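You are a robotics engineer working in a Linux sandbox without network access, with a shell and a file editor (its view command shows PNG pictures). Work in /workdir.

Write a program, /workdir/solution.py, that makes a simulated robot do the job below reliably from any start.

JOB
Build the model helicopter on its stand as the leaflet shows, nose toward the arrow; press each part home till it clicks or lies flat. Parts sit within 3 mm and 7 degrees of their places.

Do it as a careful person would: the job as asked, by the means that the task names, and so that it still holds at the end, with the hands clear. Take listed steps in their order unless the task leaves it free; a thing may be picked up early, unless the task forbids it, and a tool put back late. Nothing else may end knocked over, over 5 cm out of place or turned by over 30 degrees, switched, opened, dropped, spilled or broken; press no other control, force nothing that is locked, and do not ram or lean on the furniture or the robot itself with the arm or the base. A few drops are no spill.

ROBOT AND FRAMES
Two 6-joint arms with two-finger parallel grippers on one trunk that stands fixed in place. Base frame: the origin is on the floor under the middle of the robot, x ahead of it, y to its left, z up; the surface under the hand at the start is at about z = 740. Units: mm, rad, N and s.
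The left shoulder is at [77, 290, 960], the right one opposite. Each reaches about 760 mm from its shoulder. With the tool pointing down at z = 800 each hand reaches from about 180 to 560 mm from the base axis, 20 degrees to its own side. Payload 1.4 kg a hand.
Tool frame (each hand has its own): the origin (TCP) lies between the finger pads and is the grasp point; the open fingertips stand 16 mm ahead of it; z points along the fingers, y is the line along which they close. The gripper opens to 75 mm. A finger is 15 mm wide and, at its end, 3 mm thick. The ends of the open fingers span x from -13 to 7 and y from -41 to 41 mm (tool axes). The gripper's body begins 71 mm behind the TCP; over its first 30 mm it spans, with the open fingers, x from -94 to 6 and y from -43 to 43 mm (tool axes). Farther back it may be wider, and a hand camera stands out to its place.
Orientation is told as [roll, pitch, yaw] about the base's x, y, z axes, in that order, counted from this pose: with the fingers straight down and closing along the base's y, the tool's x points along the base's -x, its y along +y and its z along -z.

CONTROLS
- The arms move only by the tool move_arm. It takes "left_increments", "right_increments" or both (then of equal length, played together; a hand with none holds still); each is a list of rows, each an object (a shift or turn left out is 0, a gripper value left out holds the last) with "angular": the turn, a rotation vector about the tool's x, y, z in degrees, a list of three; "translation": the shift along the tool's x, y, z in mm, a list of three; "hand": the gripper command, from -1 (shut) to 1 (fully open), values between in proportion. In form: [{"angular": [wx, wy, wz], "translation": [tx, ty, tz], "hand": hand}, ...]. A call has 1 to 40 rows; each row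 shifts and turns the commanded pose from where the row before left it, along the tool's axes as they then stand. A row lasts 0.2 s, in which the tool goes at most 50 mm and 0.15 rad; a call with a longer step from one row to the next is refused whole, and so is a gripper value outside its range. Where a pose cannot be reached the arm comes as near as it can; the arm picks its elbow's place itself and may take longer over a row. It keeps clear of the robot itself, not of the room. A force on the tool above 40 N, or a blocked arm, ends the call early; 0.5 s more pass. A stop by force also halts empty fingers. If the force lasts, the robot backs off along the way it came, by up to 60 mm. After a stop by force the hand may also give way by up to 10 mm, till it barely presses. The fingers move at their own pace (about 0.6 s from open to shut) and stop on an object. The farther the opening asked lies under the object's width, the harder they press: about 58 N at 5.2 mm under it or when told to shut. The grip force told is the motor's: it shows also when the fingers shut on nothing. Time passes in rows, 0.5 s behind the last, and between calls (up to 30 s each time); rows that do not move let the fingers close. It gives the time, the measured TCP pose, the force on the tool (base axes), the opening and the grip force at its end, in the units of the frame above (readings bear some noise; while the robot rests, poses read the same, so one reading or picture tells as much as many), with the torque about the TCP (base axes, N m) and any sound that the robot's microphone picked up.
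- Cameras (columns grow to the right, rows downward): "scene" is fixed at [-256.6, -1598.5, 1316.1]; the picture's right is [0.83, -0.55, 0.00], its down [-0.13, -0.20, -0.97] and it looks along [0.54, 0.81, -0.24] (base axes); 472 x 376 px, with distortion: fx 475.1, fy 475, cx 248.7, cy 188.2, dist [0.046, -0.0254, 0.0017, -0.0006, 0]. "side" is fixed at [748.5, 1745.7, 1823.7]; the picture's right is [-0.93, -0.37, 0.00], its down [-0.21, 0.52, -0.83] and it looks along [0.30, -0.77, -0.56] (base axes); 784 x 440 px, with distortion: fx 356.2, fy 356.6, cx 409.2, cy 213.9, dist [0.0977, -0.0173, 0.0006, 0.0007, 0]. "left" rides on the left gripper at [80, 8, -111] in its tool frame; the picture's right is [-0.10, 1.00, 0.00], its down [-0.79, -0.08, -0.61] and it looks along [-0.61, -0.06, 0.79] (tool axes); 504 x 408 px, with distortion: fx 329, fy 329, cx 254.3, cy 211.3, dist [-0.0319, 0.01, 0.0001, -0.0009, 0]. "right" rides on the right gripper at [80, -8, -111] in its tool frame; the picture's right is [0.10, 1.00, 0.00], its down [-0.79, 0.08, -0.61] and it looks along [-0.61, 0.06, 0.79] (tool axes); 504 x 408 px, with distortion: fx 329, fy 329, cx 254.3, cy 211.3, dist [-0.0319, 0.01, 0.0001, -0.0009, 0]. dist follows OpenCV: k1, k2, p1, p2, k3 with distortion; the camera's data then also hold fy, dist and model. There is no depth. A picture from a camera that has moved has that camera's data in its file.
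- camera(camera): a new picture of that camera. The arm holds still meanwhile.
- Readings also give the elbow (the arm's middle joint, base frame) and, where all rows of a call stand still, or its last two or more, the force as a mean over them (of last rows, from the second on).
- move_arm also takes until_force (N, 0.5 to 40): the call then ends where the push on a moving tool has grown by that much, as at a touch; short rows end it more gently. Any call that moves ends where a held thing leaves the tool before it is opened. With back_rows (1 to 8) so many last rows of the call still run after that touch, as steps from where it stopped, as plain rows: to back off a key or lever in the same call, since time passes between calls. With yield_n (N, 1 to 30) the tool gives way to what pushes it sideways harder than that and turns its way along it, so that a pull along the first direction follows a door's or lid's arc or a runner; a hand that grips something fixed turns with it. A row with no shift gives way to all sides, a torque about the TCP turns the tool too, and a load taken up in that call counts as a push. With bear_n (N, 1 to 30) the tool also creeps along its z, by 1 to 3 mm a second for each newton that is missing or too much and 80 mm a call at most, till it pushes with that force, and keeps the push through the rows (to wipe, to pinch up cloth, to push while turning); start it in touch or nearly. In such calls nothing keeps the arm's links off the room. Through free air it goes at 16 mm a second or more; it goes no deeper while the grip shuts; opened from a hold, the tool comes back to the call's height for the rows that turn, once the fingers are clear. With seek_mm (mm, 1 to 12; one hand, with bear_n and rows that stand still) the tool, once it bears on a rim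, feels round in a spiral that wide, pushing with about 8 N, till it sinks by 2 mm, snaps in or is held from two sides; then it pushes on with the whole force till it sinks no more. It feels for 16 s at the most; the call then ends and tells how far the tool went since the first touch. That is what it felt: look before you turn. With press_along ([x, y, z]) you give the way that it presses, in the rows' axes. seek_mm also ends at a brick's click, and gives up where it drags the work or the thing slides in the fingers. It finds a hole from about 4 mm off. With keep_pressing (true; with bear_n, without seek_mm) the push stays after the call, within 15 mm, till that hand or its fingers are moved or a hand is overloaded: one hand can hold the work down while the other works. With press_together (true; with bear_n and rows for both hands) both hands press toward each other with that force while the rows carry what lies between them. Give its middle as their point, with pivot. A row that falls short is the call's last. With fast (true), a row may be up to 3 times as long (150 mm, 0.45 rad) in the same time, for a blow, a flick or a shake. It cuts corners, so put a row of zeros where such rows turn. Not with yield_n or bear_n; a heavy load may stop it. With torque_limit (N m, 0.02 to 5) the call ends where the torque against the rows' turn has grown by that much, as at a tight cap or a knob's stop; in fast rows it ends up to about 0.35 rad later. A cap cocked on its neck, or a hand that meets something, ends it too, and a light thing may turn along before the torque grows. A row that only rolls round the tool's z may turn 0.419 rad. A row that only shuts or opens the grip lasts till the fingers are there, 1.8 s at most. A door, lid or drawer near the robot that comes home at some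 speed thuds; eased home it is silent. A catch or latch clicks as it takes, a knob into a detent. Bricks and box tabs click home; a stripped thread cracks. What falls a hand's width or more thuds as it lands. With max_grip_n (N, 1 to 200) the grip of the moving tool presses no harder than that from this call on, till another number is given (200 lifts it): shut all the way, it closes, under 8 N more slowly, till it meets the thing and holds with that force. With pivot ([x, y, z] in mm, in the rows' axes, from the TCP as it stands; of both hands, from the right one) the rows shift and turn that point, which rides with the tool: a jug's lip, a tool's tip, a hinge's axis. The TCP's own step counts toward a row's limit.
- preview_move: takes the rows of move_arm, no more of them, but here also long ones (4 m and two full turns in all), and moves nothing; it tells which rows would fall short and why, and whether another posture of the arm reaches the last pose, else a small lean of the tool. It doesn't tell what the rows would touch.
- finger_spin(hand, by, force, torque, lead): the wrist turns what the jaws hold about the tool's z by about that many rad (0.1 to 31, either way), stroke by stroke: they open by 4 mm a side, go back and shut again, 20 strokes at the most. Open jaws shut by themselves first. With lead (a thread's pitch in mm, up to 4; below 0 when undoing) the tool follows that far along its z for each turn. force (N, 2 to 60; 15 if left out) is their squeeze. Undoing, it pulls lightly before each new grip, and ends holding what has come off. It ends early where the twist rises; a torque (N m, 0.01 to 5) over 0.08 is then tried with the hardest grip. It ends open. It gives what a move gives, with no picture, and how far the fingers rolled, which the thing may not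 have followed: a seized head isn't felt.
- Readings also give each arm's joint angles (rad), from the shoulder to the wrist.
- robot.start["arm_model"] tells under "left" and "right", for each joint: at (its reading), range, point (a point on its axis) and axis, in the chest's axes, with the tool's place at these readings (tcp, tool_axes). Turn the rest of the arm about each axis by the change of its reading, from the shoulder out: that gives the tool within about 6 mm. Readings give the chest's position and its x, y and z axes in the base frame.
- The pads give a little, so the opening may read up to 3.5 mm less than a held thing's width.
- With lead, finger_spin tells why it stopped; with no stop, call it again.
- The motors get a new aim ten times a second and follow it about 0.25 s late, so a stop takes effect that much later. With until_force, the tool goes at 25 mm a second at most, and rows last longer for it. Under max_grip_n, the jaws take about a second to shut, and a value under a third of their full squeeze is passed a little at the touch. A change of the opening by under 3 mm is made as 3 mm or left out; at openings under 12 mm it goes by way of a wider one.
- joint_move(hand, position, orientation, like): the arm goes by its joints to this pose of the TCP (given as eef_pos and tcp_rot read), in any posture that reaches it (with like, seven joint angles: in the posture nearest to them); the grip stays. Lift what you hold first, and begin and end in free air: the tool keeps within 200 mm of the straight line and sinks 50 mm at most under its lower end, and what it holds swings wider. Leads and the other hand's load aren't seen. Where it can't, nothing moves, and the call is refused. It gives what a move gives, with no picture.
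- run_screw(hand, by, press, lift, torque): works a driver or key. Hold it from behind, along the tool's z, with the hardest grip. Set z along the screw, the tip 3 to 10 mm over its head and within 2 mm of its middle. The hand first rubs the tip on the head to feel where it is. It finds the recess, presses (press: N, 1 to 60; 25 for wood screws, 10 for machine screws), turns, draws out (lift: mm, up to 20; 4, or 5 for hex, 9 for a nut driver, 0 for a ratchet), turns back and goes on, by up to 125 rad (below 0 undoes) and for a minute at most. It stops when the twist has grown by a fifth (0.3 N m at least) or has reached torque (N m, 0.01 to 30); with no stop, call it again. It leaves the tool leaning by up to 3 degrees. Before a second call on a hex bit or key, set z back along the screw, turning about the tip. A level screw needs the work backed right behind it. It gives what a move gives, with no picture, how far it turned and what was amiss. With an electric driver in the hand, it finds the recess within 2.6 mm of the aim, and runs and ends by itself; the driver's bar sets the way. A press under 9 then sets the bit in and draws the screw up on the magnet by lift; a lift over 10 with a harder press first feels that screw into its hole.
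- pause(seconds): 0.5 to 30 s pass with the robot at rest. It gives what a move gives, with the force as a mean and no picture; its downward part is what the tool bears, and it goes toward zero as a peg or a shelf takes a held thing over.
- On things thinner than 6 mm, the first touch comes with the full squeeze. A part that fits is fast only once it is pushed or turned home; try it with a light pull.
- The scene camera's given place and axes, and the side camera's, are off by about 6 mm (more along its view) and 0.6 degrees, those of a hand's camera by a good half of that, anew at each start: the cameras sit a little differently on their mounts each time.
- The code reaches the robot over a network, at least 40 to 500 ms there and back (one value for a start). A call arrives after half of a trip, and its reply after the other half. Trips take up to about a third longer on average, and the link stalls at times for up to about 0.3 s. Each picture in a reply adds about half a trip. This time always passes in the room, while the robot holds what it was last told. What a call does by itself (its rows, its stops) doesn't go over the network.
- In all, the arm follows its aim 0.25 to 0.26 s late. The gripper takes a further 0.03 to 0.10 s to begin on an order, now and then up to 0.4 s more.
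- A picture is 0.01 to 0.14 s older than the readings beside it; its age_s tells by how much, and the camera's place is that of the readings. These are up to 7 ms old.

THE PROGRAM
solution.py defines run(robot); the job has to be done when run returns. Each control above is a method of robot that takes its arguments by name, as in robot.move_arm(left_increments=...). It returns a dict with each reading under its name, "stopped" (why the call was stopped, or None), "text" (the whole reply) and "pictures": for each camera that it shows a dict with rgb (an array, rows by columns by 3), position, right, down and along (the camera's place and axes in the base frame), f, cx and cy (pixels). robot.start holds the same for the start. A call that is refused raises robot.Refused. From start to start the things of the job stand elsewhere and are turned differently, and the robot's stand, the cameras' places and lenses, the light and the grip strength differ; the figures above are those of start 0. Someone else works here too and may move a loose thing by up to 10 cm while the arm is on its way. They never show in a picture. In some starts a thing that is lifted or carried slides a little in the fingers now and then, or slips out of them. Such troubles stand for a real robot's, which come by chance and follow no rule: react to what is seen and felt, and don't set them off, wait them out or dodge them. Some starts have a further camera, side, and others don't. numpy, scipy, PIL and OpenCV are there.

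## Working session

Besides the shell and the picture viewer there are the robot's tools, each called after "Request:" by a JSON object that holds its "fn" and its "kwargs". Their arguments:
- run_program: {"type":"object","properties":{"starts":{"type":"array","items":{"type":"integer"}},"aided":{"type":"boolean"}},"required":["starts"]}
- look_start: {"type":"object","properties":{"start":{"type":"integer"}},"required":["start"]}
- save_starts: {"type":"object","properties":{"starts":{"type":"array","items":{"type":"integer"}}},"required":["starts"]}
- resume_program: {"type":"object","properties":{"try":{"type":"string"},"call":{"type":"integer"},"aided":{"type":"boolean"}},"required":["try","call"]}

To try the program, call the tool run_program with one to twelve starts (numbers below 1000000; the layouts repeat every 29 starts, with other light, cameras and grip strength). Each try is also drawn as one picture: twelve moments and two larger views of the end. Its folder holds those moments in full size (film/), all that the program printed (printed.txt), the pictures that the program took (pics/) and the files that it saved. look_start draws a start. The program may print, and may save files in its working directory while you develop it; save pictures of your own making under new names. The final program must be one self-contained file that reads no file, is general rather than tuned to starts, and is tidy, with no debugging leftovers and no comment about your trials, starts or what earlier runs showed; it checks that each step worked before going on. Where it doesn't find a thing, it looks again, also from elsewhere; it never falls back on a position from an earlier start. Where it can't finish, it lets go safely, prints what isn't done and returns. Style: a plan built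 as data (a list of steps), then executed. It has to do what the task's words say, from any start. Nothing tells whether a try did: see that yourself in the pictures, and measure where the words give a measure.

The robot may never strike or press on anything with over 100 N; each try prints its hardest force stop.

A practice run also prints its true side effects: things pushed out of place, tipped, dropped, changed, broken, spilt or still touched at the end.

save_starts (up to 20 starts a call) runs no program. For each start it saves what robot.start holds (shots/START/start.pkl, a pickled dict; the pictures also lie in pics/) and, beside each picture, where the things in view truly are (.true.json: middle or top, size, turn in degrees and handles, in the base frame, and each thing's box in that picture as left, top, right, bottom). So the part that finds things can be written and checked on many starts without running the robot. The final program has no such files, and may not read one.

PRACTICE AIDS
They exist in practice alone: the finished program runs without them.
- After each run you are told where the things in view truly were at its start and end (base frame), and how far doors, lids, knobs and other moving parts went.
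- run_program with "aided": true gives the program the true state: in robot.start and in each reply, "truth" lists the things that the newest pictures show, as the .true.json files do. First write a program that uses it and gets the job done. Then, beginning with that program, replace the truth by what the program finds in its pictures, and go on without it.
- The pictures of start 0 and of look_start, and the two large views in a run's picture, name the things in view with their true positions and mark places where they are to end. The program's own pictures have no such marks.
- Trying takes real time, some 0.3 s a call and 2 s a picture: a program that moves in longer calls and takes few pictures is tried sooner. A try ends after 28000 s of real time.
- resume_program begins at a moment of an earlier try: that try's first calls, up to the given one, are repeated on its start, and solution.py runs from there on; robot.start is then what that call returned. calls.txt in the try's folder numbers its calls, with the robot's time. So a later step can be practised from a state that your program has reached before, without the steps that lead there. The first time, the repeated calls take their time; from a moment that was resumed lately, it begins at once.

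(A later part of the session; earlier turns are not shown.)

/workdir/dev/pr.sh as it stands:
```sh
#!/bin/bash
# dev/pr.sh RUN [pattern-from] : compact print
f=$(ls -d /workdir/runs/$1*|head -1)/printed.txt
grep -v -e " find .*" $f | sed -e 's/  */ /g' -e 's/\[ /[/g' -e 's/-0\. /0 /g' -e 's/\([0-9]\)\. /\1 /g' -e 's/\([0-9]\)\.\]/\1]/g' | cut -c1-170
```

```bash
cd /workdir; dev/pr.sh 017_start0 | grep -v -e "locate" -e "press" | sed -n 1,42p; echo; dev/pr.sh 017_start2 | grep -v -e locate | sed -n 1,110p | grep -v "in hand"; python dev/lv.py 017_start0 list | tail -12 | cut -c1-60 | head -5;  python dev/lv.py 017_start2 list | tail -10 | cut -c1-60
```

```text
 118 landing gear l+14w29 l+14w29
 167 down [-1.1 1.2 -0.9] None [-0.3 0.1 0.8]
 171 shut [-0.5 -0.2 0.8] width 29.3 29.6 [-0.1 -0.4 0.4]
 171 grip [0.1 -0.1 0 0.6 0 1.3] q 0.77 462
 173 landing gear l+15w29
 180 in hand [-0.1 -0.3 0 ] [0 0 0.2] q 0.78
 180 seen [0.1 0 0.5 -0.9 3 23.2]
 184 above [0 -0.2 -0.3 0.8 -0.1 7.4] F [2 -1.1 0 ] w 29.3
 186 down [0.4 0 0.2 0.5 0.9 5.5] F [-0.7 0.5 0.1] w 29.3
 188 bear [0 0.1 0.3 -0.1 -1.3 0.8] F [0.4 0.4 5.9] w 29.3
 196 > heard: snap
 199 relaxed [0.4 -0.1 0.5 0.2 0.2 1 ] F [1.1 0.5 -0.5] w 29.3
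 199 in hand [-0.6 0.1 0 ] [-0.1 -0.3 0.2] q 0.79
 199 seen [-0.1 -0.1 0.5 -0.3 0.1 0.8]
 203 RESULT landing gear [-0.1 -0.3 0.5 -0.4 0 1 ]
 203 frame l+14w13 l+14w13
 213 down [-0.2 0 -4 ] None [0.1 -0.3 0.9]
 220 shut [0.9 -0.4 0.7] width 12.5 13.8 [-1.6 0.2 0 ]
 220 grip [0.2 0.3 0.2 1.6 0.2 1.2] q 0.75 579
 221 frame l+14w12
 227 in hand [0.2 -0.1 0.2] [-0.3 -0.1 0.4] q 0.77
 227 seen [0.1 0.4 -0.2 -1.1 0.6 18.1]
 232 above [0.2 0 0.1 1.3 0.3 7.2] F [-2.1 1.4 -0.7] w 12.5
 233 down [0.1 -0.2 0.2 1.2 1.3 6.2] F [1 -1.1 2.6] w 12.5
 235 bear [0.1 -0.1 0 1.5 0.7 5.3] F [0.2 -0.2 5.5] w 12.5
 235 in hand [-0.1 0.1 0.3] [-0.2 -0.2 0.2] q 0.75
 235 seen [0.8 -0.4 0.2 2.4 0.1 6.2]
 243 above [0.1 0 0 -0.2 0.7 6.4] F [2.1 -1.7 -0.1] w 12.5
 245 down [0.3 -0.1 0 0.4 0.4 2.9] F [0.5 -0.8 1.1] w 12.5
 253 > heard: snap
 256 relaxed [0.5 0.1 -0.2 -0.6 0.8 0.8] F [-2.4 1.7 -2.3] w 12.5
 256 in hand [0.2 -0.6 1.2] [0.2 0 0 ] q 0.73
 256 seen [-0.2 -0.2 0.8 0 0.2 0.2]
 260 RESULT frame [0.1 -0.1 1.1 0 0.1 0.4]
 260 motor l+45w18 l-45w18
 271 down [0 0.6 -1.4] None [0.7 -1 0.7]
 274 shut [-1 0.6 0 ] width 17.5 18 [-0.1 0.1 0.6]
 274 grip [-0.7 -0.2 -0.7 -1.5 0.3 0.2] q 0.68 49
 275 motor l-44w17
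 285 in hand [-1.1 7.8 0 ] [-1.9 -0.4 -1 ] q 0.89
 285 seen [-0.7 7.8 -0.5 -4.4 0 18.1]
 285 motor l-37w17

 133 landing gear l+0w29 l+0w29
 184 down [-1 -0.2 -0.9] None [0.4 -0.2 0.6]
 185 shut [-0.2 -0.3 -0.2] width 29.4 29.6 [0.2 -0.2 0.7]
 185 grip [-0.1 0 -0.1 0.3 0 -0.1] q 0.68 455
 187 landing gear l+0w29
 196 seen [0 -0.5 -0.3 -0.8 -1.6 18.5]
 201 above [0 0 0 -0.4 0.7 10 ] F [0.1 0 0.4] w 29.4
 203 down [0.2 0 0 -0.1 0 2 ] F [0.1 -0.2 2.5] w 29.4
 205 press 6 [0 0 0.1 1.1 0.1 1.6] F [-0.1 0.3 5.5] w 29.4
 207 press 10 [0.2 -0.1 0.1 1.5 -0.1 1.2] F [-0.7 0.7 9.7] w 29.4
 209 > heard: snap
 209 press 14 [0.1 -0.3 0.1 1.2 -0.7 0.1] F [-0.1 0.7 14.3] w 29.4
 211 relaxed [0.4 0 0.2 0.4 0.1 0.6] F [0.5 0.3 -0.8] w 29.4
 211 seen [0.1 -0.1 0.3 -0.1 0.2 0.8]
 215 RESULT landing gear [0.1 0 0.2 0.1 -0.1 1.1]
 215 frame l+0w32 l+0w32
 228 down [-1.1 0 -2 ] None [0.1 0.3 0.8]
 232 shut [-0.5 1 -0.4] width 31.4 32.0 [-2.5 0.8 0.8]
 232 grip [0.1 -0.1 0.1 0.1 0 0.2] q 0.66 489
 234 frame l+0w31
 245 seen [0.2 -0.7 0 -1.5 0.8 18.5]
 250 above [0 0.2 0 -0.1 1 7.4] F [0.9 -0.6 -0.4] w 31.4
 252 down [0 0.1 0 0.9 0.2 2.8] F [-1 0.8 0.1] w 31.4
 254 press 6 [0 -0.4 0.1 2.3 0.5 0 ] F [-0.5 0 6.3] w 31.4
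 256 press 10 [0.1 -0.4 0.1 2.6 0.7 -0.3] F [-0.5 0.2 11 ] w 31.4
 258 press 14 [0.1 -0.5 0 2.5 0.8 -0.5] F [-0.9 0.5 14.7] w 31.4
 260 > heard: snap
 260 press 18 [0.1 -0.5 0 2 1.1 -1.3] F [-0.9 0.2 17.5] w 31.4
 262 relaxed [0 -0.2 -0.1 0.8 0.7 -0.9] F [-1.3 0.1 -1.8] w 31.4
 262 seen [-0.1 -0.4 0 0.4 0 -0.5]
 267 RESULT frame [0.1 -0.5 -0.1 0.4 0 -0.7]
 267 motor l+45w18 l-45w18
 281 down [-0.4 0.1 -3.4] None [-1.1 0.7 0.4]
 285 shut [0 0.8 0.6] width 17.5 18 [1.3 -0.5 0 ]
 285 grip [1 0.1 0.8 0.1 -0.2 0.5] q 0.57 104
 287 motor l-45w17
 296 seen [-0.6 -0.4 -0.1 1.8 -0.6 19.9]
 301 above [-0.2 0.2 0 -0.5 -1.9 10.4] F [-0.2 0.9 0 ] w 17.5
 304 down [-0.2 0.4 0.1 -0.7 0.1 8.9] F [-1.8 0.7 2.3] w 17.5
 306 bear [-0.6 0.5 -0.2 -0.6 -0.1 7.7] F [-1.6 -0.2 6.1] w 17.5
 306 seen [-0.8 0.4 -0.2 -1.4 -0.3 8.3]
 314 above [0.1 0 0.2 0.2 0.2 11.5] F [-0.2 0.8 0.1] w 17.5
 316 down [0.2 0.3 -0.1 0.3 0.3 4.3] F [0 -0.2 0.1] w 17.5
 318 slide [0 0.5 -0.1 0.2 0.2 2 ] F [-0.4 0.4 1.5] w 17.5
 320 press 6 [-0.3 0.3 -0.1 0 0 0.6] F [-1.1 -0.1 6.8] w 17.5
 322 press 10 [-0.4 0.5 -0.5 0.6 -0.4 -0.4] F [-0.4 -0.7 9.8] w 17.5
 325 relaxed [-0.6 1.1 -0.9 -0.3 0.4 2.2] F [-0.7 0.2 0.1] w 17.5
 325 seen [-0.5 0.8 -0.9 0.3 0.4 2.4]
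 329 RESULT motor [-0.1 0.3 0 0.2 0 0 ]
 329 motor r-30w18 r+59w18
 354 down [-0.1 -0.5 -1.9] None [-1.5 -0.2 0.4]
 358 shut [-0.7 -0.1 -0.1] width 17.8 18 [-0.3 -0.1 0.8]
 358 grip [0 0.2 -0.2 0.9 0 0.8] q 0.8 88
 360 motor r+59w17
 373 seen [-0.2 -0.2 0.1 -2.2 0.3 17.7]
 378 above [0.2 0 -0.2 0.3 0 11.9] F [-1.2 -0.4 -0.7] w 17.8
 380 down [-0.6 -0.1 0.1 0.3 -2 9.3] F [-2.5 -1.3 1.3] w 17.8
 382 bear [-0.7 0 -0.1 0 -1.6 7.9] F [1.3 -0.3 6.2] w 17.8
 382 seen [-1.1 0.4 -0.1 0.2 -2 8.9]
 391 above [0.2 0.1 0 -0.1 0.2 11.5] F [-0.2 -0.2 -0.1] w 17.8
 393 down [-0.4 0 0.1 0.6 -0.8 4.3] F [-0.1 -0.1 -0.1] w 17.8
 395 slide [-0.4 -0.3 0 1.3 -0.9 2.9] F [-1.1 -0.4 0.8] w 17.8
 398 press 6 [-0.3 -0.1 0 0.8 -0.8 0.8] F [-0.1 -0.5 6.4] w 17.8
 400 press 10 [0.1 -0.1 0 0.7 -0.4 -0.4] F [-1.7 -0.9 9.6] w 17.8
 403 relaxed [0 -1.1 -0.1 2.4 -1 2.8] F [1.7 -0.2 1.1] w 17.8
 403 seen [0 -0.8 -0.2 1.9 -0.6 1.4]
 408 RESULT motor [-0.7 0.7 0 -0.7 -3.3 1.4]
 408 receiver r+25w21 r+25w21
 426 down [0.8 1 0 ] None [-0.2 -0.3 0.9]
 428 shut [0.9 -0.8 0.9] width 21.1 21.5 [-0.1 -0.1 0 ]
 428 grip [0.1 0.1 0 1.2 0 0.3] q 0.7 74
 431 receiver r+24w21
 438 seen [-0.4 0.3 -0.3 0.3 -2.5 18 ]
 443 above [0 0.1 0.2 -0.4 0.1 7.3] F [0.8 1 0 ] w 21.1
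 446 down [0.1 -0.6 -0.3 0.9 0.8 5.8] F [-0.3 -0.6 2.9] w 21.1
 448 bear [0 -0.6 -0.2 0.5 0.2 5 ] F [-1.1 -1.3 3.7] w 21.1
 448 seen [0.1 -0.7 -0.4 1.4 0.4 6 ]
 456 above [-0.1 0 0 0 0.3 6.8] F [-0.2 -0.8 0.6] w 21.1
 458 down [-0.1 0 0 0.1 0.7 6.4] F [0.4 0 4.5] w 21.1
 460 bear [-0.1 -0.3 0 0.1 0 6.2] F [-0.9 -0.9 4.2] w 21.1
 460 seen [0 -0.4 0.1 -0.4 0.5 5.9]
 468 above [-0.2 0 0 -1.1 -0.3 6.1] F [-0.5 -0.8 0.1] w 21.1
 470 down [-0.1 -0.2 0 -0.4 -0.4 3.2] F [0.1 0.4 0.7] w 21.1
 473 bear [-0.2 -0.1 -0.1 -0.8 -0.5 1.5] F [-0.1 -0.2 6.2] w 21.1
 473 seen [-0.1 -0.2 -0.2 -0.3 -0.1 1.8]
 482 above [0.1 0 0.3 -0.1 0.1 7.4] F [-0.2 -0.2 0.5] w 21.1
 484 down [0.1 -0.2 -0.1 0.5 0.4 6.4] F [-1.6 -1.7 4.2] w 21.1
 486 bear [0.2 -0.3 -0.2 0.2 0.7 6 ] F [0 -0.3 5.5] w 21.1
 486 seen [0.1 -0.5 -0.2 -0.4 0.7 6 ]
 494 above [0 0.3 0.1 -0.2 -0.4 7.3] F [-0.4 -0.3 0 ] w 21.1
 496 down [0 -0.3 0 2.1 0 6.7] F [0.2 0.2 2 ] w 21.1
 499 bear [-0.3 -0.6 0 1.7 -0.2 5.6] F [-0.3 -0.5 7.1] w 21.1
 499 seen [-0.2 -0.5 0 2.2 0.3 5.9]
 507 above [0 -0.2 -0.1 0.4 1.3 7.7] F [-0.7 -0.3 -0.2] w 21.1
35 266 l measure:motor:0.67
36 274 l grip:motor:0.68
37 285 l held:motor:0.89 locate:frame:0.83
38 288 l held:motor:0.88 locate:frame:0.79
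39 296 l held:motor:0.84 locate:frame:0.80
47 428 r grip:receiver:0.70
48 438 r held:receiver:0.63 locate:frame:0.82
49 448 r held:receiver:0.64 locate:frame:0.73
50 460 r held:receiver:0.66 locate:frame:0.78
51 473 r held:receiver:0.55 locate:frame:0.73
52 486 r held:receiver:0.65 locate:frame:0.77
53 499 r held:receiver:0.69 locate:frame:0.75
54 511 r held:receiver:0.68 locate:frame:0.74
55 524 r held:receiver:0.65 locate:frame:0.73
56 537 r held:receiver:0.69 locate:frame:0.78
```

```bash
cd /workdir && wc -l src/*.py && cat src/j_job.py
```

```text
  207 src/a_geometry.py
   59 src/b_arm.py
  189 src/c_parts.py
  249 src/d_vision.py
   97 src/e_calibration.py
   81 src/f_world.py
  184 src/g_planner.py
  172 src/h_sight.py
  170 src/i_hand.py
  279 src/j_job.py
 1687 total
from i_hand import *
# ---------------------------------------------------------------- the job

# Tool poses from which the left hand overlooks its half of the table: x, y, z, heading and lean; the right one mirrors them.
OVERLOOKS = [(240, 130, 980, 0, 0), (390, 110, 970, 0, 0), (490, 110, 950, -10, 12), (490, 400, 950, 10, 12),
             (390, 430, 970, 0, 0), (240, 440, 980, 0, 0)]
SEARCH_ORDER = [[FRAME], [GEAR], [CANOPY], [UPPER_ROTOR], [LOWER_ROTOR], [BLOCK, BLOCK_WITH_SHAFT], [SHAFT], [TAIL],
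                [BATTERY], [FLYBAR], [MOTOR], [MOTOR], [RECEIVER], [SWASHPLATE], [SPACER]]


class Builder:
    def __init__(self, robot):
        self.robot, self.world = robot, World()
        self.cal, self.sight = self.world.cal, Sight(self.world)
        self.hands = {side: Hand(robot, side, self.world) for side in SIDE}

    def use(self, side):
        """One hand at work, with the other out of its way."""
        for hand in self.hands.values():
            if hand.side != side:
                hand.park()
        return self.hands[side]

    def holder(self):
        return next((hand for hand in self.hands.values() if hand.held), None)

    # ---- looking round

    def overlook(self, hand, places):
        pictures, s = [], SIDE[hand.side]
        for x, y, z, heading, lean in places:
            hand.travel(pose(rz(s * heading * DEG) @ ry(-lean * DEG) @ FINGERS_DOWN, (x, s * y, z)), 75)
            pictures.append(hand.picture())
        return pictures

    def viewpoints(self, hand, point, distances):
        """Postures from which the hand's camera has a point in plain view, with the gripper clear of the table."""
        mount, toward = self.cal.mount(hand.side), point - shoulder(hand.side)
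        sight = mount[:3, :3] @ (0, -0.25, 0.97)
        tools = []
        for heading, lean, distance in product(np.arange(-100, 101, 20), (-25, -10, 5, 20, 35), distances):
            R = rz(np.arctan2(toward[1], toward[0]) + heading * DEG) @ ry(-lean * DEG) @ FINGERS_DOWN
            tools.append(pose(R, point - R @ (mount[:3, 3] + distance * sight)))
        tools = np.array(tools)
        postures, room = self.cal.reading(hand.side, tools)
        points = hull_points(tools, 75.0)
        good = (room > 0.1) & (points[..., 2].min(1) > self.world.safe_height - 5) & (self.world.crowding(points) < 0.3)
        good &= (points[..., 0] < 640 + 0.6 * (points[..., 2] - TABLE)).all(1)
        return list(postures[good])

    def calibrate(self, hand, stand):
        """Looks at the stand from postures that differ as much as they can."""
        postures = self.viewpoints(hand, stand.T[:3, 3], (260, 320))
        chosen = [postures[len(postures) // 2]]
        while len(chosen) < 6:
            chosen.append(max(postures, key=lambda q: norm(np.array(chosen) - q).min()))
        for q, opening in zip(sorted(chosen, key=lambda q: q[5]), (75, 50, 26, 12, 50, 75)):
            hand.travel(self.cal.tool(hand.side, q), opening)
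            picture = hand.picture()
            self.sight.learn_mount(picture)
            self.sight.measure(picture, stand)

    def survey(self):
        pictures, stand = [], None
        for side in SIDE:
            hand = self.use(side)
            own = self.overlook(hand, OVERLOOKS[::-1])
            hand.table = table_colour([picture.rgb for picture in own])
            for picture in own:
                picture.table = hand.table
            self.sight.learn_mount(own[0])
            stand = stand or self.sight.find([STAND], own[-3:])
            self.calibrate(hand, stand)
            pictures += own
        self.world.built[STAND], stand.seated = stand, True
        for kinds in SEARCH_ORDER:
            if kinds != [SHAFT] or not self.world.loose(SHAFT):
                self.sight.find(kinds, pictures)
        self.sight.map_ground(pictures)
        self.world.safe_height = TABLE + 65

    def confirm(self, hand, part):
        """Whether a loose part is where it was thought to be; if not, it is looked for nearby."""
        picture, before = hand.picture(), part.T
        if self.sight.measure(picture, part):
            return norm(part.kind.offset(before, part.T)[3:]) < 8
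        log("not there")  # DEV
        self.world.things.remove(part)
        self.sight.find([part.kind], [picture], before[:3, 3], 130)
        return False

    def search(self, kind):
        for side in SIDE:
            if self.sight.find([kind], self.overlook(self.use(side), OVERLOOKS)):
                return
        raise Trouble("the %s is nowhere to be seen" % kind.name)

    # ---- handling

    def approach(self, side, part, tool):
        """Goes over a tool pose at a part and looks; gives how the part's place was corrected, or None."""
        hand, before, above = self.use(side), part.T, lifted(tool, HOVER)
        hand.travel(above, next((w for w in (75, 55, 40) if self.world.gap(gripper(w), above, 7) >= 7), 25))
        return part.kind.nearest(part.T, before) @ inv(before) if self.confirm(hand, part) else None

    def swing(self, part, swing):
        hand, correction = self.hands[swing.side], self.approach(swing.side, part, swing.tool)
        if correction is not None:
            hand.open(0)
            hand.line(lifted(correction @ swing.tool, 2), until_force=8)
            hand.home_in(correction @ swing.tool, 2, 1.5)
            hand.line(correction @ swing.end, 8, until_force=12)
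            log("swung", hand.miss(correction @ swing.end), hand.stopped)  # DEV
            hand.line(lifted(hand.T, HOVER))
            self.world.things.remove(part)
            hand.open(75)
            self.sight.find([part.kind], [hand.picture()], part.T[:3, 3], 100)

    def take(self, part, pick):
        hand, correction = self.hands[pick.side], self.approach(pick.side, part, pick.tool)
        if correction is None:
            return
        tool = correction @ pick.tool
        hand.open(pick.opening)
        hand.home_in(lifted(tool, HOVER), 1.5, 6)
        hand.line(tool, until_force=12)
        log("down", hand.miss(tool), hand.stopped, hand.force)  # DEV
        hand.home_in(tool, 1.2, 1.2)
        hand.shut()
        log("shut", hand.miss(tool), "width", hand.opening, pick.width, hand.force)  # DEV
        picture = hand.picture()
        part.T = correction @ pick.part
        if not self.sight.measure_grip(picture, part, pick, hand):
            hand.open(pick.opening)
        else:
            self.world.things.remove(part)
        hand.line(lifted(hand.T, HOVER))

    def leave(self, pick):
        hand = self.hands[pick.side]
        hand.travel(lifted(pick.tool, 20))
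        if not self.check_grip(hand, hand.picture()):
            return
        kind, tool = hand.held.kind, pick.part @ hand.held.grip
        hand.line(lifted(tool, 6))
        hand.line(lifted(tool, -4), 3, wait=3)
        hand.relax()
        log("set down", hand.miss(tool), hand.stopped, hand.force)  # DEV
        hand.open(hand.opening + TAKE_MARGIN)
        hand.held, part = None, Thing(kind, pick.part)
        self.world.things.append(part)
        hand.line(lifted(hand.T, HOVER))
        self.confirm(hand, part)

    def check_grip(self, hand, picture):
        """Whether the part still sits in the hand about as it did."""
        before = hand.held.grip
        if hand.opening < hand.held.width - 4.5:
            log("lost")  # DEV
            hand.held = None
            return False
        self.sight.follow_grip(picture, hand.held)
        change = hand.held.kind.offset(inv(before), inv(hand.held.grip))
        log("in hand", change[:3] / DEG, change[3:], "q", hand.held.quality)  # DEV
        return norm(change[:3]) < 6 * DEG and norm(change[3:]) < 4

    def seat(self, step, pick):
        hand, world = self.hands[pick.side], self.world
        hand.travel(lifted(pick.tool, step.entry + 12))
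        hand.sounds, sc = "", [DEG] * 3 + [1] * 3
        def look():
            picture = hand.picture()
            ok = self.check_grip(hand, picture)
            seat = step.kind.nearest(self.sight.locate(picture, world.built[step.host]) @ step.seat, pick.part)
            log("seen", untwist(inv(seat) @ hand.T @ inv(hand.held.grip)) / sc)
            return seat, ok
        def state(tag):
            log(tag, untwist(inv(seat) @ hand.T @ inv(hand.held.grip)) / sc, "F", hand.force, "w", hand.opening)
            return (hand.T @ inv(hand.held.grip) - seat)[2, 3]
        seat, ok = look()
        if not ok:
            return False
        point = inv(hand.held.grip)[:3, 3]
        for attempt in range(8):
            tool = seat @ hand.held.grip
            for h in (8, 5, 2.5):
                hand.line(lifted(tool, step.entry + h), 3)
            state("above")
            hand.line(lifted(tool, step.entry - 6), 2, wait=3)
            height = state("down")
            if height > step.entry - 3:
                hand.bear(6, point)
                height = state("bear") + 0.25 * hand.force[2]
            if height < step.entry - 3:
                break
            seat, ok = look()
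            hand.relax()
            hand.line(lifted(seat @ hand.held.grip, step.entry + 13))
        else:
            raise Trouble("no entry")
        for _ in range(6):
            if height < 4:
                break
            before = height
            hand.follow([hand.posture(lifted(seat @ hand.held.grip, max(height - 30, -1)))], 3, hand.aim, 3, until_force=10)
            height = state("slide")
            if height > before - 3:
                break
        for force in (6, 10, 14, 18, 23, 28):
            hand.bear(force, point)
            state("press %d" % force)
            if hand.sounds or step.kind is MOTOR and force > 6:
                break
        hand.relax()
        height = state("relaxed")
        look()
        hand.open(hand.opening + LEAVE_MARGIN)
        hand.held = None
        world.build(step)
        hand.line(lifted(hand.T, 30))
        hand.open(next((w for w in (75, 55, 40) if self.world.gap(gripper(w), hand.T, 7) >= 7), hand.opening))
        picture = hand.picture()
        host = self.sight.locate(picture, world.built[step.host])
        log("RESULT", step.kind.name, step.kind.offset(host @ step.seat, self.sight.locate(picture, world.built[step.kind], 3)) / sc)  # DEV
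        if not hand.sounds and height > 6:
            raise Trouble("stuck")
        return True

    # ---- the steps

    def act(self, step, part, moves):
        """Makes the first of the moves; tells whether that seated the part."""
        log(step.kind.name, describe(moves))  # DEV
        if not moves:
            raise Trouble("no way was found to bring the %s to its place" % step.kind.name)
        if isinstance(moves[0], Swing):
            self.swing(part, moves[0])
        elif part:
            self.take(part, moves[0])
        elif moves[0].station.seat:
            return self.seat(step, moves[0])
        else:
            self.leave(moves[0])
        return False

    def do(self, step):
        for _ in range(14):
            if self.holder():
                part, (_, moves) = None, Planner(self.world, step, held=self.holder().held).solve()
            else:
                if not self.world.loose(step.kind):
                    self.search(step.kind)
                part, (_, moves) = min(((part, Planner(self.world, step, part).solve()) for part in self.world.loose(step.kind)),
                                       key=lambda way: way[1][0])
            try:
                if self.act(step, part, moves):
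                    return
            except Dropped:
                self.holder().held = None
        raise Trouble("the %s would not go into its place" % step.kind.name)


def describe(moves):  # DEV
    lean = lambda T: '%+d' % (np.degrees(np.arccos(-T[2, 2])) * (-1 if T[2, 0] > 0 else 1)) + ('/t%d' % np.degrees(np.arcsin(T[2, 1])) if abs(T[2, 1]) > .05 else '')  # DEV
    return ' '.join('SW:' + a.side[0] + lean(a.tool) if isinstance(a, Swing) else a.side[0] + lean(a.tool) + ('s%d' % (a.skew / DEG) if a.skew else '') + 'w%d' % a.width for a in moves)  # DEV


def run(robot):
    builder = Builder(robot)
    try:
        builder.survey()
        for step in PLAN[:STEPS]:
            builder.do(step)
    except Trouble as trouble:
        print("Not done:", trouble)
    except Exception:  # DEV
        import traceback; traceback.print_exc(file=__import__("sys").stdout)  # DEV
    pickle.dump((SHOTS, EVENTS), open("log.pkl", "wb")); log("cpu", time.process_time())  # DEV
STEPS = 6  # DEV
```

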